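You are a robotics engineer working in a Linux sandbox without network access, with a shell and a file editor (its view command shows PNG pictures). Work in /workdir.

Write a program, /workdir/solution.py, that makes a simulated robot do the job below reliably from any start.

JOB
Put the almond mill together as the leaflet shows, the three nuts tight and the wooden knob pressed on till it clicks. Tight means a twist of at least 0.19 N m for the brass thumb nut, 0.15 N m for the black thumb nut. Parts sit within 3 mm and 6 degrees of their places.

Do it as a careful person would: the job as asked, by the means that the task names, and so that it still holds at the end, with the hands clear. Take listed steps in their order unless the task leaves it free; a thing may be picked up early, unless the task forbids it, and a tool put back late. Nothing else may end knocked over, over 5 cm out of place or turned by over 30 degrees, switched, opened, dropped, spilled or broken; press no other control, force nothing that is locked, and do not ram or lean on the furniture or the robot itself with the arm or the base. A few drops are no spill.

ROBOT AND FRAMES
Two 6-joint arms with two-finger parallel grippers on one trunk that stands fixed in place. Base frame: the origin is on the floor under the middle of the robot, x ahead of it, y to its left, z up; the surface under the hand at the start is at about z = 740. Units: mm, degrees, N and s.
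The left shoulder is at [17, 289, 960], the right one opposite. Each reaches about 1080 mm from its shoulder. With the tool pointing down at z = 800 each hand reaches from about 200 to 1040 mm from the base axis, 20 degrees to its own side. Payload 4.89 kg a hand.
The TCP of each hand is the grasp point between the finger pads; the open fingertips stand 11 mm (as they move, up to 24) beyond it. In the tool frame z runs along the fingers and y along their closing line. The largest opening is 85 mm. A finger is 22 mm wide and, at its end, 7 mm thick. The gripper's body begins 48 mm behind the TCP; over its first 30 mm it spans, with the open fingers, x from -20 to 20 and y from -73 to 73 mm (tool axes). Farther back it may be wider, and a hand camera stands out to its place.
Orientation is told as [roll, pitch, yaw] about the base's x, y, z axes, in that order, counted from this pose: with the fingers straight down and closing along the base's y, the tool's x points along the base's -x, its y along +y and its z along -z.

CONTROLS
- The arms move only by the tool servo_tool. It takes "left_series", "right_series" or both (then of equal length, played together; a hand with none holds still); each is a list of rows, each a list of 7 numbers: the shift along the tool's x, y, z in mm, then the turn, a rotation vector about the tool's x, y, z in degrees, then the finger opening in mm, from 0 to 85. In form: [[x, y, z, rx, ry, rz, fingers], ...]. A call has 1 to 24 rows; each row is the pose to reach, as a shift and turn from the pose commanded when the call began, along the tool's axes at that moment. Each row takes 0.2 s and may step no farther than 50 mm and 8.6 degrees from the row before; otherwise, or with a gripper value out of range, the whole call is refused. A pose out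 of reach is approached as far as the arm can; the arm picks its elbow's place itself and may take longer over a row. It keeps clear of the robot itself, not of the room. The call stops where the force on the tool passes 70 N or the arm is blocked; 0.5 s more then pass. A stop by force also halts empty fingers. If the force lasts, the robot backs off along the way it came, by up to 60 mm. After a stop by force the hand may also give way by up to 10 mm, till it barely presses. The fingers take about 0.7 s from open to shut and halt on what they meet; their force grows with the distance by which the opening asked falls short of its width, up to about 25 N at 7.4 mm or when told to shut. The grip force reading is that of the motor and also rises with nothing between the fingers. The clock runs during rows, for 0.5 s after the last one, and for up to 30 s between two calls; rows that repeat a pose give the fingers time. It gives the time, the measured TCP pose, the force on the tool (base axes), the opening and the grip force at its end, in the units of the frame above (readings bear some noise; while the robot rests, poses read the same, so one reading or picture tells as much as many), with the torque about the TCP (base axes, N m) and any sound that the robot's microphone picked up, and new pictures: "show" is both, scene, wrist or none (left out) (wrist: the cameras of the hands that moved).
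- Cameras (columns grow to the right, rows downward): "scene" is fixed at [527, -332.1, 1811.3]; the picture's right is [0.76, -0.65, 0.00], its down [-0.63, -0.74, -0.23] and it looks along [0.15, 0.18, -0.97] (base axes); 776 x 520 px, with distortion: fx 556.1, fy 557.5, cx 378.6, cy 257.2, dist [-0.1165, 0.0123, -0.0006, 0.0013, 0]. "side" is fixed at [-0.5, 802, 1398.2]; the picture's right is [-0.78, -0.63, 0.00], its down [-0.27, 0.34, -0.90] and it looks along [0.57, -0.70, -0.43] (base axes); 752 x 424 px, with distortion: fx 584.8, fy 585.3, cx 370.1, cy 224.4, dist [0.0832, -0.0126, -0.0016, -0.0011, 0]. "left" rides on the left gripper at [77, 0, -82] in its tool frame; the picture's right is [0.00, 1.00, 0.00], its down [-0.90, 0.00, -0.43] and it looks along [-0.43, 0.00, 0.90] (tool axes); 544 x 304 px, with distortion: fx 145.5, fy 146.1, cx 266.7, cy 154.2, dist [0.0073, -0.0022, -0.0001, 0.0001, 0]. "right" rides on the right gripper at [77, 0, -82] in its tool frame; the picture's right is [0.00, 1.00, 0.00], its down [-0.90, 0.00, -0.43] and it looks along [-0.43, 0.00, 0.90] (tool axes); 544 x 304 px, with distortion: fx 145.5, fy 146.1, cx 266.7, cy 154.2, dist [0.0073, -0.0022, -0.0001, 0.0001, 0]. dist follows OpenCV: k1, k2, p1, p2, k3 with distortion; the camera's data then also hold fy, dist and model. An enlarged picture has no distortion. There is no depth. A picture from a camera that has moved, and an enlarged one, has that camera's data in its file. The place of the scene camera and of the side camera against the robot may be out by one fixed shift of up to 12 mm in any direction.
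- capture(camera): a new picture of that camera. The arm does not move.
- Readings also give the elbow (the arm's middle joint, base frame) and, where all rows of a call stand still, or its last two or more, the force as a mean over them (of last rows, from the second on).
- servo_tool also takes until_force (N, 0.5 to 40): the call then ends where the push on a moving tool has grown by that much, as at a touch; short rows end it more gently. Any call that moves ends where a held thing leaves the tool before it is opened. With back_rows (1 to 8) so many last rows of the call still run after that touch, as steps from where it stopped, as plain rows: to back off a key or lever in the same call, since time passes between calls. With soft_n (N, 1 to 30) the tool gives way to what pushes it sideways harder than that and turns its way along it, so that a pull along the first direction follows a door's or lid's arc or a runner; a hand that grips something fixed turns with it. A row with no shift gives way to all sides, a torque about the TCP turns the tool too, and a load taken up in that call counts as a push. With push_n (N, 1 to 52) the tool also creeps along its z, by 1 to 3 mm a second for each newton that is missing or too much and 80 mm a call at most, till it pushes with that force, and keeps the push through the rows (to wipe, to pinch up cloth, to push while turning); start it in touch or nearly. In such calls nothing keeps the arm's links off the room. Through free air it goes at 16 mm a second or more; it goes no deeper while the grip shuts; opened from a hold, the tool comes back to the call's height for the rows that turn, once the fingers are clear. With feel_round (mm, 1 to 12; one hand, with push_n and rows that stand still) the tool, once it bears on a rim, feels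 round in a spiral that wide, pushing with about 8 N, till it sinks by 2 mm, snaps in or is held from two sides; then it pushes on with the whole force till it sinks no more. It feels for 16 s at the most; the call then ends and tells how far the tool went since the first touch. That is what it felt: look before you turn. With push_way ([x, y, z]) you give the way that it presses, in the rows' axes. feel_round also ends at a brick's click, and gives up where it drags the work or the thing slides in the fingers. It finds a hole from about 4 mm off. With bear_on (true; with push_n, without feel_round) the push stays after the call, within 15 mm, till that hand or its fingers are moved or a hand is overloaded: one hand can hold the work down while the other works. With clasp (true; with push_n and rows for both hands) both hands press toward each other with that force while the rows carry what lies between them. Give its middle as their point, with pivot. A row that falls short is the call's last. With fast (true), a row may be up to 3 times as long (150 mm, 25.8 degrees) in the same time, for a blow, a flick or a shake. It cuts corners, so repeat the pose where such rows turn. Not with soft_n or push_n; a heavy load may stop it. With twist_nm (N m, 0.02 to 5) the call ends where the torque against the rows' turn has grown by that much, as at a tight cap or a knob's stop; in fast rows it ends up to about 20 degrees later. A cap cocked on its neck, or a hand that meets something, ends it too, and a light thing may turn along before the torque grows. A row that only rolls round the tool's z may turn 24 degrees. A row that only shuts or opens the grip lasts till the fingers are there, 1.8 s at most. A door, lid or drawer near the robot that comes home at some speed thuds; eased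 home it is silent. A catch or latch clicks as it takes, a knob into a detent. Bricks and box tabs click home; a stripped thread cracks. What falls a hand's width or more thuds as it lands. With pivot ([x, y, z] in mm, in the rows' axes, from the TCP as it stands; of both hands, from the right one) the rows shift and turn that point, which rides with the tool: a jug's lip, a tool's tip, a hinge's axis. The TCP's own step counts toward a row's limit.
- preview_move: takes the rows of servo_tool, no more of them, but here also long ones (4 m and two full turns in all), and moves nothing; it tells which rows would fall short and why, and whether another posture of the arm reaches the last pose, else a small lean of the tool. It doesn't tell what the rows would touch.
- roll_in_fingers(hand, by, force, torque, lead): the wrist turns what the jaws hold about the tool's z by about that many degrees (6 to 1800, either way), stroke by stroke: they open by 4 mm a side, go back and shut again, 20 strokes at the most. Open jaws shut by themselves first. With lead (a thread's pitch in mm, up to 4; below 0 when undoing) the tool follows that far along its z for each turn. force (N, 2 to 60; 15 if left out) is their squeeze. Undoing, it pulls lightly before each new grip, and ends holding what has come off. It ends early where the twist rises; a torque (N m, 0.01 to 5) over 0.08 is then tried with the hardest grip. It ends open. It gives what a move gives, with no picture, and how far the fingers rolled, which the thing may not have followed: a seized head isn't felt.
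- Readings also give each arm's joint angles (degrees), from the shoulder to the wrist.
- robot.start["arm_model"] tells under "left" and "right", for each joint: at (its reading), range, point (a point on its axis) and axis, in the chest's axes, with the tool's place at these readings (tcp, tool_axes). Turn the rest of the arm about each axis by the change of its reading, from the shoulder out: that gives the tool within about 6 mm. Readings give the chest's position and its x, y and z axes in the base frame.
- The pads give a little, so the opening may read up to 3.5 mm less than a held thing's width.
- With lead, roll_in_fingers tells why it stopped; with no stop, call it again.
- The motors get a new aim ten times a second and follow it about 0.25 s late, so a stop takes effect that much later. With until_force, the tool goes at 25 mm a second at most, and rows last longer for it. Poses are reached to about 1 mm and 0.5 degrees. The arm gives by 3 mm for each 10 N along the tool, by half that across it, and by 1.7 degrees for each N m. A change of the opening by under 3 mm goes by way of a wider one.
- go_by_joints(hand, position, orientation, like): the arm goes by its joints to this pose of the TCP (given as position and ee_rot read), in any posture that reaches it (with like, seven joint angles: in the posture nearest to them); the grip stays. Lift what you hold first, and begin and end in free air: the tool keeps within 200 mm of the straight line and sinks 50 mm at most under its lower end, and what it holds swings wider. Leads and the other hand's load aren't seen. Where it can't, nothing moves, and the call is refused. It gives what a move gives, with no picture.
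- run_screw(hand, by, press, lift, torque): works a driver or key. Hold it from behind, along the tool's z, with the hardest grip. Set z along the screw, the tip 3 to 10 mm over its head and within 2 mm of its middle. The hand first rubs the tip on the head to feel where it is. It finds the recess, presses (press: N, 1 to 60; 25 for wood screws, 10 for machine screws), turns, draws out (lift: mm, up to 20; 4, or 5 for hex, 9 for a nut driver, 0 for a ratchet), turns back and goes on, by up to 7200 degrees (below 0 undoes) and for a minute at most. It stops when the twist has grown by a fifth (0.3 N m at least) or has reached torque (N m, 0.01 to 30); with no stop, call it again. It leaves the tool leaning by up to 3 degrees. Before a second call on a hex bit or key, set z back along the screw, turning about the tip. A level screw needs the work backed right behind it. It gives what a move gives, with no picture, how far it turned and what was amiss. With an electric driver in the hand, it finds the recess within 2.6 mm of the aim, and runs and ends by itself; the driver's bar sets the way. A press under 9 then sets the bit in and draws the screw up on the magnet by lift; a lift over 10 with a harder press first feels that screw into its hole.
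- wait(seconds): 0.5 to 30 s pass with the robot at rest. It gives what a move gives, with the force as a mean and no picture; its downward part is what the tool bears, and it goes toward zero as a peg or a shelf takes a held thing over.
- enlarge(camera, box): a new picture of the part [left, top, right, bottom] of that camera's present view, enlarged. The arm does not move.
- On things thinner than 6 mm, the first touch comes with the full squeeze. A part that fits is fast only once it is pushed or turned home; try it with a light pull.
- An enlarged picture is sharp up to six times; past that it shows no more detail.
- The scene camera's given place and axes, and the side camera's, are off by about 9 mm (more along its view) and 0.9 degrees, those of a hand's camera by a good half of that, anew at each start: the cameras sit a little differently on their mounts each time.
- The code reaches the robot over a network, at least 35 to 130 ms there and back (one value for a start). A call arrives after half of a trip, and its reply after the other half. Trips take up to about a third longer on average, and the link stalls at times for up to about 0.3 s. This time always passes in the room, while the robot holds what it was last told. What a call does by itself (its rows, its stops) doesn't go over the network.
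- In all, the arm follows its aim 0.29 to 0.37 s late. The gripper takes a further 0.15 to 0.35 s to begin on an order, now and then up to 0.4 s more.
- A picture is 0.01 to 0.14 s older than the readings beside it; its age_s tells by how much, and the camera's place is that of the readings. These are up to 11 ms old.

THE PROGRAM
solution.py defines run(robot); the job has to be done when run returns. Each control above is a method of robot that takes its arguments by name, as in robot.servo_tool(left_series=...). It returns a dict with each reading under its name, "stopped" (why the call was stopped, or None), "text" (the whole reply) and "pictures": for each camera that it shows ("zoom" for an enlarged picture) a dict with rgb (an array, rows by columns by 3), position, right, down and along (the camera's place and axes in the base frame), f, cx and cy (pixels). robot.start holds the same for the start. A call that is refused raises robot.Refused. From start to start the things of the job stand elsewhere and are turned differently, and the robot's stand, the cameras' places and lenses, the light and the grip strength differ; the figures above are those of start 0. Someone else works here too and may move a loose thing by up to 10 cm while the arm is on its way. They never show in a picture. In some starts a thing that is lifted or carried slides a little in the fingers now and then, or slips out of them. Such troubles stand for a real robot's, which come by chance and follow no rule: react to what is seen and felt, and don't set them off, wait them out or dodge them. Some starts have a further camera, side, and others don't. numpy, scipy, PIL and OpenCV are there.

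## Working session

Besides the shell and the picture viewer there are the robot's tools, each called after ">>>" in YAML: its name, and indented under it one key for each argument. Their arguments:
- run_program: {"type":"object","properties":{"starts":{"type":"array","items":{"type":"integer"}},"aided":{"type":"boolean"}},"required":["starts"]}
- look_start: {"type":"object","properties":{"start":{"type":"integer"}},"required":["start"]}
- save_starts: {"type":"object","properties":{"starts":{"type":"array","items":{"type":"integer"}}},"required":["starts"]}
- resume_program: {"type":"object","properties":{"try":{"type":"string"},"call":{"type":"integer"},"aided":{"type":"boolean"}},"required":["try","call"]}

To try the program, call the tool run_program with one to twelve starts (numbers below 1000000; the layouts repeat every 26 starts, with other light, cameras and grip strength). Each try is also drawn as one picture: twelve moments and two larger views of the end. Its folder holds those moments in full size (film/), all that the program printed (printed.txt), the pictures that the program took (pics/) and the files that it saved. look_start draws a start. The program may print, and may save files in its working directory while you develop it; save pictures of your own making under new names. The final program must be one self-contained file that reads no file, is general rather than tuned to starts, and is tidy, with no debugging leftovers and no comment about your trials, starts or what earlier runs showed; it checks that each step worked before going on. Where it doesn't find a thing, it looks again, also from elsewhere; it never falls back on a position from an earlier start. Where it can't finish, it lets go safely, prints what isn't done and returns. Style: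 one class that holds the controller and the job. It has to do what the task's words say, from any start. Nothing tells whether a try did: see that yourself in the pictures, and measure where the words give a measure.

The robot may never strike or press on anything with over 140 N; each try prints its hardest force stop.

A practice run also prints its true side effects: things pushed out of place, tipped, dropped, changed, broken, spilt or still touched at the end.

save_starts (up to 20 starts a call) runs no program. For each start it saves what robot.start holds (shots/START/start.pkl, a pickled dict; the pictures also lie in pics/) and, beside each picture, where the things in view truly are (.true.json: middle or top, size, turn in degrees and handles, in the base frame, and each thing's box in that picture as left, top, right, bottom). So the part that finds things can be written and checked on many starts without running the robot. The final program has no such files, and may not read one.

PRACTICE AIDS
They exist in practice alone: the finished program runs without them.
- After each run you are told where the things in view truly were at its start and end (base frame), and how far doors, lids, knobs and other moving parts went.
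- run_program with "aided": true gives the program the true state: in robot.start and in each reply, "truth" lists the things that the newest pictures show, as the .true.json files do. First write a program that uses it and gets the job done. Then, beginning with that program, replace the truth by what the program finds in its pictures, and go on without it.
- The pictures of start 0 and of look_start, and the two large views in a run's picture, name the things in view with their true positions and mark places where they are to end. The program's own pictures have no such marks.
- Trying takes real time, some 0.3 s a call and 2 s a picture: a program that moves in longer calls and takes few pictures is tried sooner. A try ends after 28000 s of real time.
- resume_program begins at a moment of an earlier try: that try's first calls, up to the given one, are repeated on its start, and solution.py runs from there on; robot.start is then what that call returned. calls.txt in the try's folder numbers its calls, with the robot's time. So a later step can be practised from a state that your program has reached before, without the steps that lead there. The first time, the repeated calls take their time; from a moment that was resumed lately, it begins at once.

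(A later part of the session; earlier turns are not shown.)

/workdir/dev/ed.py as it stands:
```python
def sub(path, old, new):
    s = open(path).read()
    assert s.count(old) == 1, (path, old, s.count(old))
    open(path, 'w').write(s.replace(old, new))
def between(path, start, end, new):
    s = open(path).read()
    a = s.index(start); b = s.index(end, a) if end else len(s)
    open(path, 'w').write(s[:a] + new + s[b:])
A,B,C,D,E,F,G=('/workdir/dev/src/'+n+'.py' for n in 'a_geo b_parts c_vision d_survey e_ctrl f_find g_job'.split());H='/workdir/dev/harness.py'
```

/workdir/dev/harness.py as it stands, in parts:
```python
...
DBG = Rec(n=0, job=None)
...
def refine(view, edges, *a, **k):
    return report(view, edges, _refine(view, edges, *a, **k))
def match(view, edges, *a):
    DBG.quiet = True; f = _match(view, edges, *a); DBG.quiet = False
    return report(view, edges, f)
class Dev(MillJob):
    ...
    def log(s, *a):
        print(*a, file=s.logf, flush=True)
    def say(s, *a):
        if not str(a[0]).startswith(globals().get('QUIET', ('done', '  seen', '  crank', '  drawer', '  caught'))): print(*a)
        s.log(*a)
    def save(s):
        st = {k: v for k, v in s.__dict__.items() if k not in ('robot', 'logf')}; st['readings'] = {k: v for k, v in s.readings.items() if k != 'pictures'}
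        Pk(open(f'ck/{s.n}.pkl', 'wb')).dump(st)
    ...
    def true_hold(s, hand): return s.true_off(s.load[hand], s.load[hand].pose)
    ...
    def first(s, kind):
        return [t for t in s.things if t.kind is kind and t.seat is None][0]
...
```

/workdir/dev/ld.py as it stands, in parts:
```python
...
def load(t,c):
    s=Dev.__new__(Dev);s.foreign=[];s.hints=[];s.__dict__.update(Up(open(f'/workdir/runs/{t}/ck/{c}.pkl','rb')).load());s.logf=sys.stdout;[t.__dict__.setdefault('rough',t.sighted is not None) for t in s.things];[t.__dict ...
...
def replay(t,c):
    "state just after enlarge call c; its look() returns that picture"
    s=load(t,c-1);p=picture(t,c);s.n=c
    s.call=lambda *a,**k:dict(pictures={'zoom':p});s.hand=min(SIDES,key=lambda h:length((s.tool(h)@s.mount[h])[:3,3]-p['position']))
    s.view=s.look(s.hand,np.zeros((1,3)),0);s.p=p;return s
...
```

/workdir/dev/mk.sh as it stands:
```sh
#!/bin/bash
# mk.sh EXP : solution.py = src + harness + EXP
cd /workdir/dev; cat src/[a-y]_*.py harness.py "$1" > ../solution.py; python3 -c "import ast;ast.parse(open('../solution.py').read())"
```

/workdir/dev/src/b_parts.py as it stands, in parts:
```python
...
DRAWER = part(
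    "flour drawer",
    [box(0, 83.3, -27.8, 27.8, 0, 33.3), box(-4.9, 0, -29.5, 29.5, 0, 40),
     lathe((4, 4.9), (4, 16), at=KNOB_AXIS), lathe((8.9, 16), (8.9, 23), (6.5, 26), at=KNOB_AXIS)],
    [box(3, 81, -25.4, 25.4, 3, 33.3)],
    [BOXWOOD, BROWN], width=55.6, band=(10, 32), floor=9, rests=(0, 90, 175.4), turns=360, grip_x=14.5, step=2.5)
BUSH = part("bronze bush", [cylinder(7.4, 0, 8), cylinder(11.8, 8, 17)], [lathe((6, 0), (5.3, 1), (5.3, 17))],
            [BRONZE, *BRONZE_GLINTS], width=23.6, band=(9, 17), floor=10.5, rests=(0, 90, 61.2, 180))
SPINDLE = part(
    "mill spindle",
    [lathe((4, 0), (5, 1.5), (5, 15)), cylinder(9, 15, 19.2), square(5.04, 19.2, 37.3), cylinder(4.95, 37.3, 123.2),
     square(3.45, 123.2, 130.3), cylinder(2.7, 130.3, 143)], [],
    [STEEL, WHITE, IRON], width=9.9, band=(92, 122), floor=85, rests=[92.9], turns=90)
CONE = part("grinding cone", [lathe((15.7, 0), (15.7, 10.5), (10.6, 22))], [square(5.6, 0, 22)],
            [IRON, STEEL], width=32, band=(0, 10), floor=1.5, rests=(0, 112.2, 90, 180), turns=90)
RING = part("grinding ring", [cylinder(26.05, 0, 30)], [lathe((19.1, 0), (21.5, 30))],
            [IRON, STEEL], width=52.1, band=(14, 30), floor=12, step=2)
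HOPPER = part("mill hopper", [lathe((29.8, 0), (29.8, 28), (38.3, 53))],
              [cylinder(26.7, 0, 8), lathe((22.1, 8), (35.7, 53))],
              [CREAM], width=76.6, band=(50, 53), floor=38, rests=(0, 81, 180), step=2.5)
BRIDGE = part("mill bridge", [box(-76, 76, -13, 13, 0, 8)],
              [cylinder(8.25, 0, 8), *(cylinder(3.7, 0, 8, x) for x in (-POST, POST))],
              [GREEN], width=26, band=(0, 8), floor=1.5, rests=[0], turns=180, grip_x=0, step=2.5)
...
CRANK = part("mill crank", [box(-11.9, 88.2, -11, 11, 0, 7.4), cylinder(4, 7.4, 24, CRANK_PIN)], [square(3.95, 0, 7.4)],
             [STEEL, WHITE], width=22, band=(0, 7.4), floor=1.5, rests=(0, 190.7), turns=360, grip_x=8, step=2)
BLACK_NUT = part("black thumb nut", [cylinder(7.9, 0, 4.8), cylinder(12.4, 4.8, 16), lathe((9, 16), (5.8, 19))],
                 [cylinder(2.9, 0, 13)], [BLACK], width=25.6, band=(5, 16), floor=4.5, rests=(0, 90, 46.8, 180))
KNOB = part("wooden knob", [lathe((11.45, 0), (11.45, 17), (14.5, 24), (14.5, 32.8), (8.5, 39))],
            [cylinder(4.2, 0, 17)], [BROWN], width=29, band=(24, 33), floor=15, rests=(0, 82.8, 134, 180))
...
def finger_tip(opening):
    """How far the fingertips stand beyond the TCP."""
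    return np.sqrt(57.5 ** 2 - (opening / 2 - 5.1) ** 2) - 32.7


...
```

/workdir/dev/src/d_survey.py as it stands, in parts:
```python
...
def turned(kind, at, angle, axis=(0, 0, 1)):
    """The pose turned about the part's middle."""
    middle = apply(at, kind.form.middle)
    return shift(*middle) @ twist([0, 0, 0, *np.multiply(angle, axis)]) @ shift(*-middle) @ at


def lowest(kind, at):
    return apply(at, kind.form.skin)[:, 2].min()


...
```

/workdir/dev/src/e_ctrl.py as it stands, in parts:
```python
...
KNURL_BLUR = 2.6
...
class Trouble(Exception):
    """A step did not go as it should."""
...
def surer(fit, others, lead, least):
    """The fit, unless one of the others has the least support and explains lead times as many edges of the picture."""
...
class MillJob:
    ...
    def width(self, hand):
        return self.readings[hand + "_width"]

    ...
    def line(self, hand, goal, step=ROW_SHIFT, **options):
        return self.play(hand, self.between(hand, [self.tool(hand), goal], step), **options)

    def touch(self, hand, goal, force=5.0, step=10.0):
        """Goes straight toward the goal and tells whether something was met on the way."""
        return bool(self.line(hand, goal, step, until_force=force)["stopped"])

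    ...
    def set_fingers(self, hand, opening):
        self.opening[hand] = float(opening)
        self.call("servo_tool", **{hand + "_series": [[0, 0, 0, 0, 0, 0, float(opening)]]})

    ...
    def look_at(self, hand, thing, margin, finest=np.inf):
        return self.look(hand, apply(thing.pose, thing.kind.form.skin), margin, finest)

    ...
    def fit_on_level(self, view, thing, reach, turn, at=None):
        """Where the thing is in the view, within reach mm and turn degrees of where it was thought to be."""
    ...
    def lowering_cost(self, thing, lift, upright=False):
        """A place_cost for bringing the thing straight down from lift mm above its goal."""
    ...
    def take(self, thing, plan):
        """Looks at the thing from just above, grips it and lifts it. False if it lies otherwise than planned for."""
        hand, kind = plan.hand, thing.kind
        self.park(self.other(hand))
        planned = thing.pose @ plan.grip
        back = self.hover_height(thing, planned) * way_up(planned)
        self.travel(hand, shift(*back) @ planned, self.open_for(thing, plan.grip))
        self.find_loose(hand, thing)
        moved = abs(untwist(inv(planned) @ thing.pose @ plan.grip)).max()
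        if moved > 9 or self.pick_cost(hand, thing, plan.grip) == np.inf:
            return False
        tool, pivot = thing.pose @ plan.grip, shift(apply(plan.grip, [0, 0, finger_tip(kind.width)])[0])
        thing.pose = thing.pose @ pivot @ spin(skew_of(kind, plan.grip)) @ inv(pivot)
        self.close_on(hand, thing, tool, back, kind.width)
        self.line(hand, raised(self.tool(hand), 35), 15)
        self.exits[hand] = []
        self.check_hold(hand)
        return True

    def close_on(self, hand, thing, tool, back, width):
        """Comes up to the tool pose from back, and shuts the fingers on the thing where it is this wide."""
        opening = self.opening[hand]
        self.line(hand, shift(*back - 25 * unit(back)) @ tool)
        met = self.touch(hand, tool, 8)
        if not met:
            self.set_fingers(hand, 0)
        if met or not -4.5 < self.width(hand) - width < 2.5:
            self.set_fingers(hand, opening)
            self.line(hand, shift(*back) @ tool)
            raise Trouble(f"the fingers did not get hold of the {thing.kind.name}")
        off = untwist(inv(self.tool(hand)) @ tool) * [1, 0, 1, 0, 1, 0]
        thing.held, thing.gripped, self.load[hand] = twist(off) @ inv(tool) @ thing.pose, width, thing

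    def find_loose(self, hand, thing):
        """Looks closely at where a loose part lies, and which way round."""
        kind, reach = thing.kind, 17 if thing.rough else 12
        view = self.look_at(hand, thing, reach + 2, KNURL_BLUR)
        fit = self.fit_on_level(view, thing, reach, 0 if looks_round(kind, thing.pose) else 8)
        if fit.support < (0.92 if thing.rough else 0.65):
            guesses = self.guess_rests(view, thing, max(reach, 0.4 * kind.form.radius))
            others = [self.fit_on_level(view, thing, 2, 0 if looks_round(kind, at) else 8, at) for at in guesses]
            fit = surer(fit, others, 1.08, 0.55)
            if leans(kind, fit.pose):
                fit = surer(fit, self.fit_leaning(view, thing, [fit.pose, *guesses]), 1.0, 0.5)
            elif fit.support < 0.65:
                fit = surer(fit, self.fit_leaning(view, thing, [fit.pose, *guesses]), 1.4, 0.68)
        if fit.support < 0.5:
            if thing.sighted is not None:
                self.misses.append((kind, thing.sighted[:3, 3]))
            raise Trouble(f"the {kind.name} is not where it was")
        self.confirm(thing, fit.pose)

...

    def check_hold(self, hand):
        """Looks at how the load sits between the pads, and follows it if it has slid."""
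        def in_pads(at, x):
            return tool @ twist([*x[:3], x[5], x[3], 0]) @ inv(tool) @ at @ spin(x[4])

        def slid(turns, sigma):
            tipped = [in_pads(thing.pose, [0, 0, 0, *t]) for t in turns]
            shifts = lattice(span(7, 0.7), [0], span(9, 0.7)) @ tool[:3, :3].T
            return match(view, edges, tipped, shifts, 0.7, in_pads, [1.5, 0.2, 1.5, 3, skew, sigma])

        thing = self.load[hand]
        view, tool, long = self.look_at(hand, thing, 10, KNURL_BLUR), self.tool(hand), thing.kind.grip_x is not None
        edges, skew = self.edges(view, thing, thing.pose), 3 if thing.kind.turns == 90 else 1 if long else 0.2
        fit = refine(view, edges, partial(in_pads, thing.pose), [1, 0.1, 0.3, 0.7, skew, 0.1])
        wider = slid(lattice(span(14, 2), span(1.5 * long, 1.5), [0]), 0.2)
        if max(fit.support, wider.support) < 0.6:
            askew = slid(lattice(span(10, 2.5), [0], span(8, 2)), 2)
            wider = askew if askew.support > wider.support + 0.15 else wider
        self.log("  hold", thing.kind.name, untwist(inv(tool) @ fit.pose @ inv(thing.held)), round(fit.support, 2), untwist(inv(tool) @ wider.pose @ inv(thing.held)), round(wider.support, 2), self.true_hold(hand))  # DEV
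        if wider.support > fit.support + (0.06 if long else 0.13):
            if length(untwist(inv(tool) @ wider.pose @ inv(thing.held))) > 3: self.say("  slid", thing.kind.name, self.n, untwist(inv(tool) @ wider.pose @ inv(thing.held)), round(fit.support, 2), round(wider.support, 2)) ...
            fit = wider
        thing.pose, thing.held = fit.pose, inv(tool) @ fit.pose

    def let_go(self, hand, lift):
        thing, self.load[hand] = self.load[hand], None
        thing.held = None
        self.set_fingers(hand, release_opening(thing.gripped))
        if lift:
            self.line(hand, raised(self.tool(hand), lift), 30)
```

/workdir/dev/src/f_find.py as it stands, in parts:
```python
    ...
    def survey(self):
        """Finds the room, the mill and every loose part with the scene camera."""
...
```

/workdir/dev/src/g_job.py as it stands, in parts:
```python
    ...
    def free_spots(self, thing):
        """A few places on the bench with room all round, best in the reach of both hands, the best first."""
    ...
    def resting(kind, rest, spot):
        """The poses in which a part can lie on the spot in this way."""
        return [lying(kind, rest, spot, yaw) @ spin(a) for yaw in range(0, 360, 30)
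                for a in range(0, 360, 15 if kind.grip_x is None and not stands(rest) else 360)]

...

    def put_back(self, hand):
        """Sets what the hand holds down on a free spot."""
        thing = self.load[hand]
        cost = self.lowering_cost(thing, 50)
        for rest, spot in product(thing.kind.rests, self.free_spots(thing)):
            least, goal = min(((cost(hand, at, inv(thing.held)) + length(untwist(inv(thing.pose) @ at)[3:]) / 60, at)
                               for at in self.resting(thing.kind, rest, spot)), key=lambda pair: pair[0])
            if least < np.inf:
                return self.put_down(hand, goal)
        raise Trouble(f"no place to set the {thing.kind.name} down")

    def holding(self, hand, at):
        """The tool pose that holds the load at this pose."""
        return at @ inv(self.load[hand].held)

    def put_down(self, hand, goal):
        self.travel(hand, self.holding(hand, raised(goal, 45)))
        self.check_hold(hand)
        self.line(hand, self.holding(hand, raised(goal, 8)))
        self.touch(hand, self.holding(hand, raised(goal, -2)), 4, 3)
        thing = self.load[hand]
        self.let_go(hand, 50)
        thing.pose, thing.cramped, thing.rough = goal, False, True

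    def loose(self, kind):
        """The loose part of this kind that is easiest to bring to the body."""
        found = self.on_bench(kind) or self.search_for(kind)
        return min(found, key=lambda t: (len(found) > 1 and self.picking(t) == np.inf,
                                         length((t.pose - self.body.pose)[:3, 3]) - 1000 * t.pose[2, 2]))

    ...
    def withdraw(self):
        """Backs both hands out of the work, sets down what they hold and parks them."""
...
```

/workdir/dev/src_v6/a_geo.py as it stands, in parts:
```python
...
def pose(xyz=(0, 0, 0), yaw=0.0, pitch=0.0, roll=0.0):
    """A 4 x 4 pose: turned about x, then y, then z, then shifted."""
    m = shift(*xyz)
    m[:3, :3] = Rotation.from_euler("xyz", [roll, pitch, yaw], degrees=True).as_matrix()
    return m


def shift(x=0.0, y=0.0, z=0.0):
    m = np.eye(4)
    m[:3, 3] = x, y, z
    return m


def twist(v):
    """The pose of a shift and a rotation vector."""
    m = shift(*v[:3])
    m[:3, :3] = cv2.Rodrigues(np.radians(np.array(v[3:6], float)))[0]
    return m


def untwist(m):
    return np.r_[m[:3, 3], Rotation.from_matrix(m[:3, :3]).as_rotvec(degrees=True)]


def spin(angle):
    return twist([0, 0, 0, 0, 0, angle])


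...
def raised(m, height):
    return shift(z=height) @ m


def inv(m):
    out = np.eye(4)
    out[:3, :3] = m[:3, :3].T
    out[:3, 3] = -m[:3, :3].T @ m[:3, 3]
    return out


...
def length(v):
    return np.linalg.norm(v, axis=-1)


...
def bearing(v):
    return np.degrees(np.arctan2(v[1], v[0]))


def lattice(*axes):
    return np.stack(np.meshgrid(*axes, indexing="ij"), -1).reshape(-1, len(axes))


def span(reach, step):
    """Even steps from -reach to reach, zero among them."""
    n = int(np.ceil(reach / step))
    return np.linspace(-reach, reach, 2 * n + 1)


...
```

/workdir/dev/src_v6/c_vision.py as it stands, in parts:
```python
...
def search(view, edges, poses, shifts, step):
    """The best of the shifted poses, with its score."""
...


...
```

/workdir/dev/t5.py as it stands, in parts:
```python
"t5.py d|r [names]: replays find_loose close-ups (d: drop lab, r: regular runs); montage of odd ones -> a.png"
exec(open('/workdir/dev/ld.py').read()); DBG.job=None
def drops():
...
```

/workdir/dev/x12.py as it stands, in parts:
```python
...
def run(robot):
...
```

```bash
cd /workdir/dev; cp -r src src_v7; python3 - <<'E'
from ed import *
sub(E, """        if fit.support < 0.5:
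            if thing.sighted is not None:""", """        if kind.leanings:
            end_for_end = turned(kind, fit.pose, 180)
            fit = surer(fit, [self.fit_on_level(view, thing, 0.5 * kind.form.radius, 6, end_for_end)], 1.08, 0.55)
        if fit.support < 0.5:
            if thing.sighted is not None:""")
between(E, "    def check_hold(self, hand):", "    def let_go(", '''    def fit_in_pads(self, hand, view, at):
        """The fit of the load at this pose or, where that is clearly better, slid or tipped a little from it."""
        def in_pads(start, x):
            return tool @ twist([*x[:3], x[5], x[3], 0]) @ inv(tool) @ start @ spin(x[4])

        def slid(turns, sigma):
            tipped = [in_pads(at, [0, 0, 0, *t]) for t in turns]
            shifts = lattice(span(7, 0.7), [0], span(9, 0.7)) @ tool[:3, :3].T
            return match(view, edges, tipped, shifts, 0.7, in_pads, [1.5, 0.2, 1.5, 3, skew, sigma])

        thing, tool = self.load[hand], self.tool(hand)
        long = thing.kind.grip_x is not None
        edges, skew = self.edges(view, thing, at), 3 if thing.kind.turns == 90 else 1 if long else 0.2
        fit = refine(view, edges, partial(in_pads, at), [1, 0.1, 0.3, 0.7, skew, 0.1])
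        wider = slid(lattice(span(14, 2), span(1.5 * long, 1.5), [0]), 0.2)
        if max(fit.support, wider.support) < 0.6:
            askew = slid(lattice(span(10, 2.5), [0], span(8, 2)), 2)
            wider = askew if askew.support > wider.support + 0.15 else wider
        self.log("  hold", thing.kind.name, untwist(inv(tool) @ fit.pose @ inv(thing.held)), round(fit.support, 2), untwist(inv(tool) @ wider.pose @ inv(thing.held)), round(wider.support, 2), self.true_hold(hand))  # DEV
        return wider if wider.support > max(0.42, fit.support + (0.06 if long else 0.13)) else fit

    def guess_holds(self, hand, view):
        """The likeliest poses of a load that has slid or swung a long way between the pads."""
        def swung(at, angle):
            return pivot @ pose(pitch=angle) @ inv(pivot) @ at

        thing, tool, guesses = self.load[hand], self.tool(hand), []
        pivot = tool @ shift(z=finger_tip(thing.gripped) - 10)
        shifts = lattice(span(12, 1.2), [0], span(6, 1.2)) @ tool[:3, :3].T
        for depth, angle in lattice(np.arange(0, min(45, 1.2 * thing.kind.form.radius), 12), span(60, 20)):
            at = swung(shift(*depth * tool[:3, 2]) @ thing.pose, angle)
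            turns = [swung(at, a) for a in span(10, np.degrees(1.5 / thing.kind.form.radius))]
            guesses.append(search(view, self.edges(view, thing, at), turns, shifts, 1.2))
        return [at for at, _ in sorted(guesses, key=lambda guess: -guess[1])[:4]]

    def check_hold(self, hand, least=0.3):
        """Looks at how the load sits between the pads, and follows it if it has slid."""
        thing = self.load[hand]
        fit = self.fit_in_pads(hand, self.look_at(hand, thing, 10, KNURL_BLUR), thing.pose)
        if fit.support < 0.62 or self.width(hand) < thing.gripped - 2.5 and fit.support < 0.75:
            view = self.look_at(hand, thing, 35, KNURL_BLUR)
            far = max((self.fit_in_pads(hand, view, at) for at in self.guess_holds(hand, view)), key=lambda f: f.support)
            fit = far if far.support > max(0.6, fit.support + 0.12) else fit
        if length(untwist(inv(self.tool(hand)) @ fit.pose @ inv(thing.held))) > 3: self.say("  slid", thing.kind.name, self.n, untwist(inv(self.tool(hand)) @ fit.pose @ inv(thing.held)), round(fit.support, 2))  # DEV
        thing.pose, thing.held = fit.pose, inv(self.tool(hand)) @ fit.pose
        if fit.support < least:
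            raise Trouble(f"the {thing.kind.name} does not sit well in the fingers")

''')
sub(E, """        self.close_on(hand, thing, tool, back, kind.width)
        self.line(hand, raised(self.tool(hand), 35), 15)
        self.exits[hand] = []
        self.check_hold(hand)
        return True
""", """        self.close_on(hand, thing, tool, back, kind.width)
        return self.lift(hand)

    def lift(self, hand):
        \"\"\"Lifts what the fingers have shut on. If they only slide up along it, they let it go again: then False.\"\"\"
        thing, tool = self.load[hand], self.tool(hand)
        ground = lowest(thing.kind, thing.pose)
        self.line(hand, raised(tool, 35), 15)
        self.exits[hand] = []
        self.check_hold(hand)
        rise = lowest(thing.kind, thing.pose) - ground
        if rise < 13:
            self.touch(hand, tool, 4, 3)
            self.let_go(hand, 50)
            thing.pose, thing.rough = raised(thing.pose, ground - lowest(thing.kind, thing.pose)), True
        elif rise < 26:
            self.line(hand, raised(self.tool(hand), 35 - rise))
        return rise >= 13
""")
sub(G, """        self.check_hold(hand)
        self.line(hand, self.holding(hand, raised(goal, 8)))
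        self.touch(hand, self.holding(hand, raised(goal, -2)), 4, 3)
""", """        self.check_hold(hand, least=0)
        if not self.touch(hand, self.holding(hand, raised(goal, 8)), 6):
            self.touch(hand, self.holding(hand, raised(goal, -2)), 4, 3)
""")
between(G, "    def put_back(self, hand):", "    def holding(", '''    def put_back(self, hand):
        """Sets what the hand holds down on a free spot, aslant if the grip allows nothing better."""
        def cost(goal):
            askew = abs(self.holding(hand, goal)[2, 1])
            return lowering(hand, goal, inv(thing.held)) + length(untwist(inv(thing.pose) @ goal)[3:]) / 60 + 5 * askew

        thing = self.load[hand]
        lowering = self.lowering_cost(thing, 50)
        for rest, spot in product(thing.kind.rests + thing.kind.leanings, self.free_spots(thing)):
            goal = min(self.resting(thing.kind, rest, spot), key=cost)
            if cost(goal) < np.inf:
                return self.put_down(hand, goal)
        raise Trouble(f"no place to set the {thing.kind.name} down")

''')
E
./mk.sh x12.py; cat t5.py | head -40
cat > t13.py <<'E'
exec(open('/workdir/dev/ld.py').read())
DBG.job=None
for c in (151,154):
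    s=replay('033_start1',c); s.logf=open('/dev/null','w'); d=s.first(DRAWER); t=time.time()
    try: s.find_loose(s.hand,d); print(c,d.pose[:3,3],bearing(d.pose[:3,0]),time.time()-t)
    except Trouble as e: print(c,e)
for tr,c in (('033_start4',213),('033_start4',216),('033_start1',162),('033_start1',173)):
    s=replay(tr,c); d=s.load[s.hand]; t=time.time()
    try: s.check_hold(s.hand)
    except Trouble as e: print(e)
    print(c,d.pose[:3,3],s.true_hold(s.hand),time.time()-t)
s=replay('033_start4',216);s.logf=open('/dev/null','w');s.check_hold(s.hand)
s.put_down=lambda h,g:print('goal',g,s.holding(h,g)); t=time.time(); s.put_back(s.hand); print(time.time()-t)
E
OMP_NUM_THREADS=1 python3 t13.py
```

```text
"t5.py d|r [names]: replays find_loose close-ups (d: drop lab, r: regular runs); montage of odd ones -> a.png"
exec(open('/workdir/dev/ld.py').read()); DBG.job=None
def drops():
    for t in ('024_start35','024_start36','024_start39'):
        for l in open(f'/workdir/runs/{t}/log.txt'):
            if l.startswith('closeup'):
                _,c,x=l.split(' ',2); yield t,int(c),eval(x)
def regular():
    for t in RUNS:
        for l in open(f'/workdir/runs/{t}/log.txt'):
            if 'find_loose' in l and 'enlarge' in l: yield t,int(l.split()[0]),None
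RUNS=os.environ.get('RUNS','019_start7 020_start28 020_start30 020_start31 020_start34 025_start61 025_start62 025_start63 025_start65').split()
def one(a):
    t,c,x=a; s=replay(t,c); s.confirm=lambda th,at:setattr(th,'pose',at)
    if x:
        k=KINDS[x['name']]; s.things=[s.body]
        th=make_thing(k,lying(k,k.rests[0],[x['centre'][0]+5,x['centre'][1]-4,740],0))
    else:
        aim=lambda th:length(project(s.view,apply(inv(s.view.camera)@th.pose,th.kind.form.middle))-s.view.size/2)+length(apply(th.pose,th.kind.form.middle)-s.tool(s.hand)[:3,3])
        th=min([q for q in s.things if q.seat is None and q.kind is not BLOCK],key=aim); k=th.kind
        mid=apply(th.pose,k.form.middle)
        x=min([q for q in load(t,c).readings['truth'] if q['name']==k.name],key=lambda q:length(mid-q['centre']),default=dict(name=k.name,centre=mid,tilt=-1))
    t0=time.time(); notes=[]; _s=surer
    def spy(fit,others,*a):
        r=_s(fit,others,*a); b=max(others,key=lambda f:(f.support-.3)*f.count); notes.append(f"{fit.support:.2f}/{fit.count}{'<' if r is not fit else '>'}{b.support:.2f}/{b.count}"); return r
    globals()['surer']=spy
    try: s.find_loose(s.hand,th); err=''
    except Trouble as e: err='TROUBLE'
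    globals()['surer']=_s; dt=time.time()-t0
    tilt=round(np.degrees(np.arccos(th.pose[2,2].clip(-1,1))))
    d=length(apply(th.pose,k.form.middle)[:2]-x['centre'][:2]); good=(abs(tilt-x['tilt'])<5 or k in(COLLAR,BRIDGE) and abs(tilt+x['tilt']-180)<5) and not err and d<4
    im=s.view.rgb[...,::-1].astype(np.uint8).copy(); e=s.edges(s.view,th,th.pose)
    if len(e.points):
        for q in edge_pixels(s.view,e,th.pose)[0]: cv2.circle(im,tuple(np.int32(q*16)),12,(0,0,255),-1,cv2.LINE_AA,4)
    txt=f"{t[-2:]} {c} {x['name'][-9:]} true {x['tilt']} got {tilt} d{d:.1f} {' '.join(notes)} {dt:.0f}s {err} {'' if good else 'WRONG'}"
    cv2.putText(im,txt[:46],(2,14),0,.55,(255,255,0))
    if not good or len(notes)>1 or dt>25 or k not in (BUSH,BRASS_NUT,BLACK_NUT,CONE,KNOB,RING) or '-v' in sys.argv: print(txt,flush=True)
    return (im if not good or len(notes)>1 else None),dt,good
if __name__=='__main__':
    from multiprocessing import Pool
151 [566.4    9.27 740.22] -146.91943399139927 75.76865196228027
154 [495.03 -37.4  740.19] 32.89841244243122 1.5097672939300537
  hold mill spindle [-0.17 -0.01 -0.    0.   -0.2  -0.4 ] 0.36 [ 6.56  0.11  7.78 -0.05  2.04  0.35] 0.58 T[  1.06   0.61 -32.93] yaw 15 tilt 0
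  hold mill spindle [-4.41  0.01 41.7  -0.02 10.14 -0.1 ] 0.53 [-8.2  -0.01 40.41 -0.01 -3.5   0.05] 0.61 T[  1.06   0.61 -32.93] yaw 15 tilt 0
  hold mill spindle [-2.39  0.01 41.68 -0.01 -9.95 -0.  ] 0.59 [-5.84 -0.07 47.04  0.06 -9.62 -0.14] 0.65 T[  1.06   0.61 -32.93] yaw 15 tilt 0
  hold mill spindle [-12.52   0.01   6.07   0.02  11.21   0.24] 0.39 [-18.85   0.03  10.86  -0.    16.89   0.15] 0.5 T[  1.06   0.61 -32.93] yaw 15 tilt 0
  hold mill spindle [-10.99   0.    18.97   0.     9.64   0.02] 0.49 [-14.63   0.01  18.65  -0.    12.04   0.06] 0.52 T[  1.06   0.61 -32.93] yaw 15 tilt 0
  slid mill spindle 213 [ 6.56  0.11  7.78 -0.05  2.04  0.35] 0.58
  slid mill spindle 213 [ 6.56  0.11  7.78 -0.05  2.04  0.35] 0.58
213 [690.28  41.58 772.19] T[ 11.72   0.42 -25.19] yaw 15 tilt 0 7.706578731536865
  hold mill spindle [ 0.14 -0.02  0.01  0.01  0.09  0.21] 0.38 [-4.92  0.03  8.2  -1.77 -7.05 -0.62] 0.5 T[  9.17   5.59 -25.69] yaw 15 tilt 4
  hold mill spindle [ -3.35   0.01  -4.02   0.   -30.12  -0.  ] 0.47 [ -1.11  -0.     4.7   -0.   -33.97   0.02] 0.71 T[  9.17   5.59 -25.69] yaw 15 tilt 4
  hold mill spindle [  0.68  -0.    16.46  -0.   -33.25   0.02] 0.32 [ -1.83  -0.03  17.89   0.   -40.83   0.04] 0.71 T[  9.17   5.59 -25.69] yaw 15 tilt 4
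  hold mill spindle [ -1.91  -0.     1.45  -0.01 -42.26   0.04] 0.67 [  3.63   0.03   9.23   0.   -40.51   0.  ] 0.69 T[  9.17   5.59 -25.69] yaw 15 tilt 4
  hold mill spindle [  0.89   0.01   1.65  -0.01 -60.97   0.02] 0.68 [ -5.25   0.    -1.96  -0.01 -57.27   0.02] 0.62 T[  9.17   5.59 -25.69] yaw 15 tilt 4
  slid mill spindle 216 [ -1.11  -0.     4.7   -0.   -33.97   0.02] 0.71
  slid mill spindle 216 [ -1.11  -0.     4.7   -0.   -33.97   0.02] 0.71
216 [ 740.45 -106.66  843.02] T[-56.45 -22.34 -39.02] yaw 13 tilt 4 4.915135145187378
  hold flour drawer [-0.01 -0.02 -0.03  0.01 -0.18 -0.05] 0.55 [ 1.4   0.12  0.11 -0.01 -3.21  0.34] 0.63 T[84.28 -0.19 -0.51] yaw 180 tilt 0
  slid flour drawer 162 [ 1.4   0.12  0.11 -0.01 -3.21  0.34] 0.63
  slid flour drawer 162 [ 1.4   0.12  0.11 -0.01 -3.21  0.34] 0.63
162 [ 517.97 -169.84  806.25] T[84.53 -0.16 -1.25] yaw -180 tilt 0 1.496232271194458
  hold flour drawer [-0.07  0.04 -0.01 -0.01  0.01  0.17] 0.09 [-6.28  0.39 -1.1   0.12 14.66  1.73] 0.26 T[76.29  0.09 -1.62] yaw 179 tilt 24
  hold flour drawer [-4.43  0.06  2.46  0.05 29.5   0.26] 0.34 [-7.17  0.03 -3.62  0.03 23.85  0.16] 0.52 T[76.29  0.09 -1.62] yaw 179 tilt 24
  hold flour drawer [-6.83  0.04 -2.76  0.03 24.76  0.18] 0.47 [-6.08  0.01 -3.53 -0.   25.1   0.01] 0.5 T[76.29  0.09 -1.62] yaw 179 tilt 24
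  hold flour drawer [-6.39  0.07  5.76  0.06 28.82  0.33] 0.31 [-6.68  0.06 -2.92  0.03 24.68  0.17] 0.49 T[76.29  0.09 -1.62] yaw 179 tilt 24
  hold flour drawer [-9.35 -0.   -0.6  -0.01 53.97 -0.02] 0.48 [-9.08  0.02 -1.68  0.05 57.29  0.1 ] 0.56 T[76.29  0.09 -1.62] yaw 179 tilt 24
the flour drawer does not sit well in the fingers
173 [ 526.15 -171.09  750.63] T[76.35  0.09 -1.63] yaw 180 tilt 24 6.0557239055633545
  slid mill spindle 216 [ -1.11  -0.     4.7   -0.   -33.97   0.02] 0.71
goal [[ -0.42  -0.35  -0.84 589.78]
 [  0.87   0.1   -0.48  34.52]
 [  0.25  -0.93   0.26 744.36]
 [  0.     0.     0.     1.  ]] [[ -0.63  -0.5    0.59 484.32]
 [ -0.37   0.87   0.34 -26.43]
 [ -0.68  -0.01  -0.73 784.95]
 [  0.     0.     0.     1.  ]]
2.3019211292266846
```

```bash
cd /workdir/runs; grep -h "slid " 02[08]*/log.txt 030*/log.txt 033*/log.txt | grep -v "^  fit" | cut -c1-120 | awk '{$1=$1};1' | head -50; grep -n -B3 -A6 "hold flour drawer.* 0.39" 028_start43/log.txt | cut -c1-200; grep -h "left the fingers" -A1 02[08]*/printed.txt 030*/printed.txt | cut -c1-150
```

```text
slid brass thumb nut 40 [-1.42 0.03 1.41 -0.01 3.52 -0. ] 0.3 0.52
slid flour drawer 53 [-1.57 -0.04 1.72 0.02 -2.53 -0.12] 0.55 0.67
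slid flour drawer 57 [ 0.93 -0. -1.58 0.02 3.36 -0.09] 0.66 0.77
slid brass thumb nut 275 [-1.64 -0.01 -1.56 0. 6.54 0. ] 0.39 0.55
slid brass thumb nut 420 [-2.74 0. 6.25 0. -5.98 -0. ] 0.22 0.61
slid bronze bush 601 [-1.44 -0.03 1. 0.02 2.55 0. ] 0.55 0.87
slid brass thumb nut 262 [-1.64 0.02 -1.33 -0. 6.71 -0. ] 0.35 0.55
slid mill crank 432 [-1.36 0.04 1.22 -0.01 2.41 -0.18] 0.78 0.92
slid brass thumb nut 255 [-2.39 -0.01 -0.04 0.01 4.59 0. ] 0.25 0.49
slid brass thumb nut 311 [-2.95 -0.03 0.7 0.01 2.22 0. ] 0.18 0.54
slid flour drawer 109 [ 0.44 -0.03 -1.15 -0. 3.34 0.17] 0.67 0.89
slid grinding cone 193 [-2.57 -0. 2.17 0.01 3.88 0. ] 0.46 0.72
slid brass thumb nut 306 [-6.09 0.01 6.94 -0. -2.7 0. ] 0.38 0.55
slid brass thumb nut 309 [ 3.31 0.02 -5.51 -0.01 4.38 -0. ] 0.37 0.51
slid brass thumb nut 362 [-2.35 -0. 0.84 -0. 2.72 -0. ] 0.31 0.58
slid flour drawer 41 [-2.08 -0.08 -1.82 0.02 -5.73 -0.37] 0.18 0.39
slid wooden knob 572 [-0.08 0.03 4.5 -0.02 -0.37 0. ] 0.29 0.76
slid flour drawer 44 [ 0.75 -0.22 2.76 0.02 -3.51 -0.66] 0.49 0.71
slid black thumb nut 522 [-1.88 0.03 2.81 -0.01 0.45 0. ] 0.8 0.94
slid flour drawer 40 [-2.42 -0.12 2.95 0.02 -2.98 -0.26] 0.55 0.61
slid flour drawer 43 [ 1.5 0.03 -3.07 0.02 3.74 0.12] 0.54 0.76
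slid flour drawer 44 [-3.01 -0.1 2.88 0.01 -4.22 -0.29] 0.53 0.64
slid flour drawer 56 [ 2.12 0.01 -3.82 0.03 5.99 0.09] 0.52 0.64
slid grinding cone 169 [ 0.69 0.02 -1.37 -0.03 4.12 -0.01] 0.63 0.82
slid bronze bush 646 [-2.75 0.03 4.1 -0.02 2.57 -0. ] 0.62 0.78
slid flour drawer 162 [ 1.4 0.12 0.11 -0.01 -3.21 0.34] 0.55 0.63
slid flour drawer 173 [-6.28 0.39 -1.1 0.12 14.66 1.73] 0.09 0.26
slid flour drawer 195 [ 7.16 -0.48 1.28 -0.46 14.93 -1.37] 0.08 0.19
slid flour drawer 219 [-7.22 -0.35 -0.15 -0.65 -2.32 -1.41] 0.2 0.29
slid mill spindle 329 [ 2.45 0.22 2.74 0.37 -6.46 0.15] 0.67 0.96
slid mill spindle 450 [ 0.36 0.06 3.05 0.17 -5.65 0.05] 0.65 0.84
slid black thumb nut 823 [-3.48 0.01 3.66 -0. 3.42 -0. ] 0.68 0.84
slid black thumb nut 825 [ 3.55 0.04 -1.56 -0.01 -5.86 0. ] 0.64 0.78
slid mill spindle 213 [ 6.56 0.11 7.78 -0.05 2.04 0.35] 0.36 0.58
88-  fit 41.1 take/check_hold sup 0.18 n 384 [ 0.4   0.   -0.01 -0.02 -0.04 -0.  ] -> [491.59  60.69 775.19] 2.2
89-  fit 41.2 check_hold/slid sup 0.39 n 384 [ 0.03  0.   -0.44  0.27  0.37  0.  ] -> [486.36  60.48 778.48] 2.6
90-  fit 41.3 check_hold/slid sup 0.38 n 384 [ 0.02  0.   -0.07 -0.3   0.18  0.46] -> [483.52  61.55 776.08] 2.7
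91:  hold flour drawer [ 0.4   0.01 -0.01 -0.   -0.02  0.04] 0.18 [-2.08 -0.08 -1.82  0.02 -5.73 -0.37] 0.39 T[ -4.68   0.33 -35.17] yaw -0 tilt 2
92-  slid flour drawer 41 [-2.08 -0.08 -1.82  0.02 -5.73 -0.37] 0.18 0.39
93-42 t131 fit_drawer/slide_drawer_in/hold_over/travel   L [505.5, 61.5, 802.7] [-0.2, -0.2, -177.8] F[-0.1, 0.1, -0.2] T[-0.02, 0.07, 0.0] w0.0 stopped in row 1 (left hand): the held thing left the t
94-  at 42 fit_drawer/slide_drawer_in/hold_over/travel/play/check_load
95-43 t133 withdraw/back_out/touch  {'until_force': 10} L [504.6, 61.5, 843.5] [-0.2, 0.0, -177.8] F[-1.3, 0.0, 0.1] T[0.02, -0.03, -0.03] w0.0  
96-44 t138 withdraw/park/travel   L [301.2, 258.8, 1032.2] [0.3, -0.1, -23.1] F[0.1, -0.2, 1.0] T[0.02, 0.02, 0.02] w0.0  
97-45 t139 withdraw/park/travel   L [269.5, 290.9, 1059.4] [-0.5, 0.2, 0.0] F[0.7, 0.3, -0.3] T[0.02, 0.03, 0.01] w0.0  
Trouble with the drawer: the flour drawer left the fingers
  at 52 fit_drawer/slide_drawer_in/fetch/take/line/play/check_load
--
Trouble with the bridge: the mill bridge left the fingers
  at 269 <lambda>/stack/lower_onto/bring/hold_over/travel/play/check_load
--
Trouble with the cone: the grinding cone left the fingers
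  at 144 cone/stack/lower_onto/bring/hold_over/travel/play/check_load
--
Trouble with the drawer: the flour drawer left the fingers
  at 42 fit_drawer/slide_drawer_in/hold_over/travel/play/check_load
--
Trouble with the first brass nut: the brass thumb nut left the fingers
  at 263 <lambda>/fit_brass_nut/bring/fetch/take/line/play/check_load
--
Trouble with the second brass nut: the brass thumb nut left the fingers
  at 336 <lambda>/fit_brass_nut/bring/fetch/take/line/play/check_load
--
Trouble with the bridge: the mill bridge left the fingers
  at 265 <lambda>/stack/lower_onto/bring/hold_over/travel/play/check_load
--
Trouble with the crank: the mill crank left the fingers
  at 483 fit_crank/lower_onto/bring/fetch/take/line/play/check_load
--
Trouble with the knob: the wooden knob left the fingers
  at 542 fit_knob/bring/hold_over/travel/play/check_load
--
Trouble with the first brass nut: the brass thumb nut left the fingers
  at 271 <lambda>/fit_brass_nut/bring/hold_over/travel/play/check_load
--
Trouble with the drawer: the grinding cone left the fingers
  at 54 fit_drawer/slide_drawer_in/make_room_for/slide_mill/set_aside/put_down/travel/play/check_load
--
Trouble with the spindle: the mill spindle left the fingers
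  at 150 <lambda>/stack/lower_onto/bring/hold_over/travel/play/check_load
```

```bash
cd /workdir/dev; cat > t14.py <<'E'
exec(open('/workdir/dev/ld.py').read())
import cProfile,pstats
DBG.job=None
s=replay('033_start1',151); s.logf=open('/dev/null','w'); d=s.first(DRAWER)
cProfile.run('s.find_loose(s.hand,d)','/tmp/p'); pstats.Stats('/tmp/p').sort_stats('cumtime').print_stats(16)
E
OMP_NUM_THREADS=1 python3 t14.py | tail -24 | cut -c1-150; uptime
```

```text
         1618459 function calls in 44.663 seconds

   Ordered by: cumulative time
   List reduced from 223 to 16 due to restriction <16>

   ncalls  tottime  percall  cumtime  percall filename:lineno(function)
        1    0.000    0.000   44.663   44.663 {built-in method builtins.exec}
        1    0.000    0.000   44.662   44.662 <string>:1(<module>)
        1    0.000    0.000   44.662   44.662 <string>:1308(find_loose)
        1    0.004    0.004   30.714   30.714 <string>:1330(guess_rests)
      344    9.394    0.027   29.758    0.087 <string>:418(scores)
      333    0.054    0.000   29.574    0.089 <string>:437(search)
      349    0.021    0.000   13.769    0.039 <string>:1096(edges)
      349    0.062    0.000   13.748    0.039 <string>:399(edges_seen)
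      349    2.360    0.007   13.170    0.038 <string>:387(hidden)
     5695   13.025    0.002   13.025    0.002 <string>:376(project)
        1    0.004    0.004   11.657   11.657 <string>:1341(fit_leaning)
      250    0.013    0.000   11.376    0.046 <string>:1343(tipped)
     1601    1.668    0.001    8.176    0.005 <string>:124(inside)
     2147    0.065    0.000    6.610    0.003 <string>:381(sample)
    15059    4.813    0.000    5.448    0.000 <string>:114(gap)
     2147    5.143    0.002    5.143    0.002 {remap}


 09:25:50 up 15:53,  0 users,  load average: 0.90, 0.44, 0.24
```

```bash
cd /workdir/dev; python3 - <<'E'
from ed import *
sub(E, """            far = max((self.fit_in_pads(hand, view, at) for at in self.guess_holds(hand, view)), key=lambda f: f.support)
            fit = far if far.support > max(0.6, fit.support + 0.12) else fit
""", """            near = self.fit_in_pads(hand, view, thing.pose)
            far = surer(near, [self.fit_in_pads(hand, view, at) for at in self.guess_holds(hand, view)], 1.25, 0.55)
            fit = fit if far is near else far
""")
E
cat > x13.py <<'E'
RESUME=[]
class Lab(Dev):
    def lift(s,hand):
        thing=s.load[hand]; tool=s.tool(hand); orig=thing.pose; held=thing.held; d,ang=s.test
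        pivot=tool@shift(z=finger_tip(thing.gripped)-10)
        new=raised(pivot@pose(pitch=-ang)@inv(pivot)@tool,d)
        s.set_fingers(hand,min(85,thing.gripped+8)); s.line(hand,new,10); s.set_fingers(hand,0); new=s.tool(hand)
        s.true_held=inv(new)@orig
        if ang: s.line(hand,raised(new,50),15); s.line(hand,raised(tool,50))
        else: s.line(hand,raised(tool,max(35,d+2)),15)
        s.log('LAB',s.n+1,thing.kind.name,d,ang); t=time.time()
        s.look_at(hand,thing,10,KNURL_BLUR); s.look_at(hand,thing,35,KNURL_BLUR)
        print(thing.kind.name,d,ang,s.width(hand))
        if ang: s.line(hand,raised(new,50))
        s.line(hand,raised(new,1),15); s.let_go(hand,70); thing.pose=orig; return True
def run(robot):
    s=Lab(robot); rng=np.random.default_rng(int(abs(robot.start['left_position'][0]*10)))
    s.withdraw(); s.survey(); u=rng.uniform; sg=lambda:rng.choice([-1,1])
    for kind,d,ang in [(SPINDLE,u(12,22),0),(SPINDLE,u(30,36),0),(SPINDLE,u(38,44),0),(DRAWER,u(11,18),0),(DRAWER,5,sg()*u(18,35)),(RING,u(10,13),0),(KNOB,u(11,14),0),(KNOB,3,sg()*u(18,40)),
                       (CRANK,5,sg()*u(18,25)),(BRIDGE,5,sg()*u(18,25)),(CONE,5,sg()*u(18,28)),(BUSH,3,sg()*u(18,35)),(HOPPER,5,sg()*u(18,30)),(BLACK_NUT,4,sg()*u(18,30))]:
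        try:
            thing=s.loose(kind); s.test=d,ang
            for _ in range(3):
                plan=s.plan(thing,[raised(thing.pose,100)],lambda *a:0.)
                if plan is None or s.take(thing,plan): break
        except (Trouble,robot.Refused) as e:
            print('T',kind.name,e); s.withdraw(); s.survey()
    s.withdraw(); s.save(); print('calls',s.n)
E
./mk.sh x13.py
```

```text
(no output)
```

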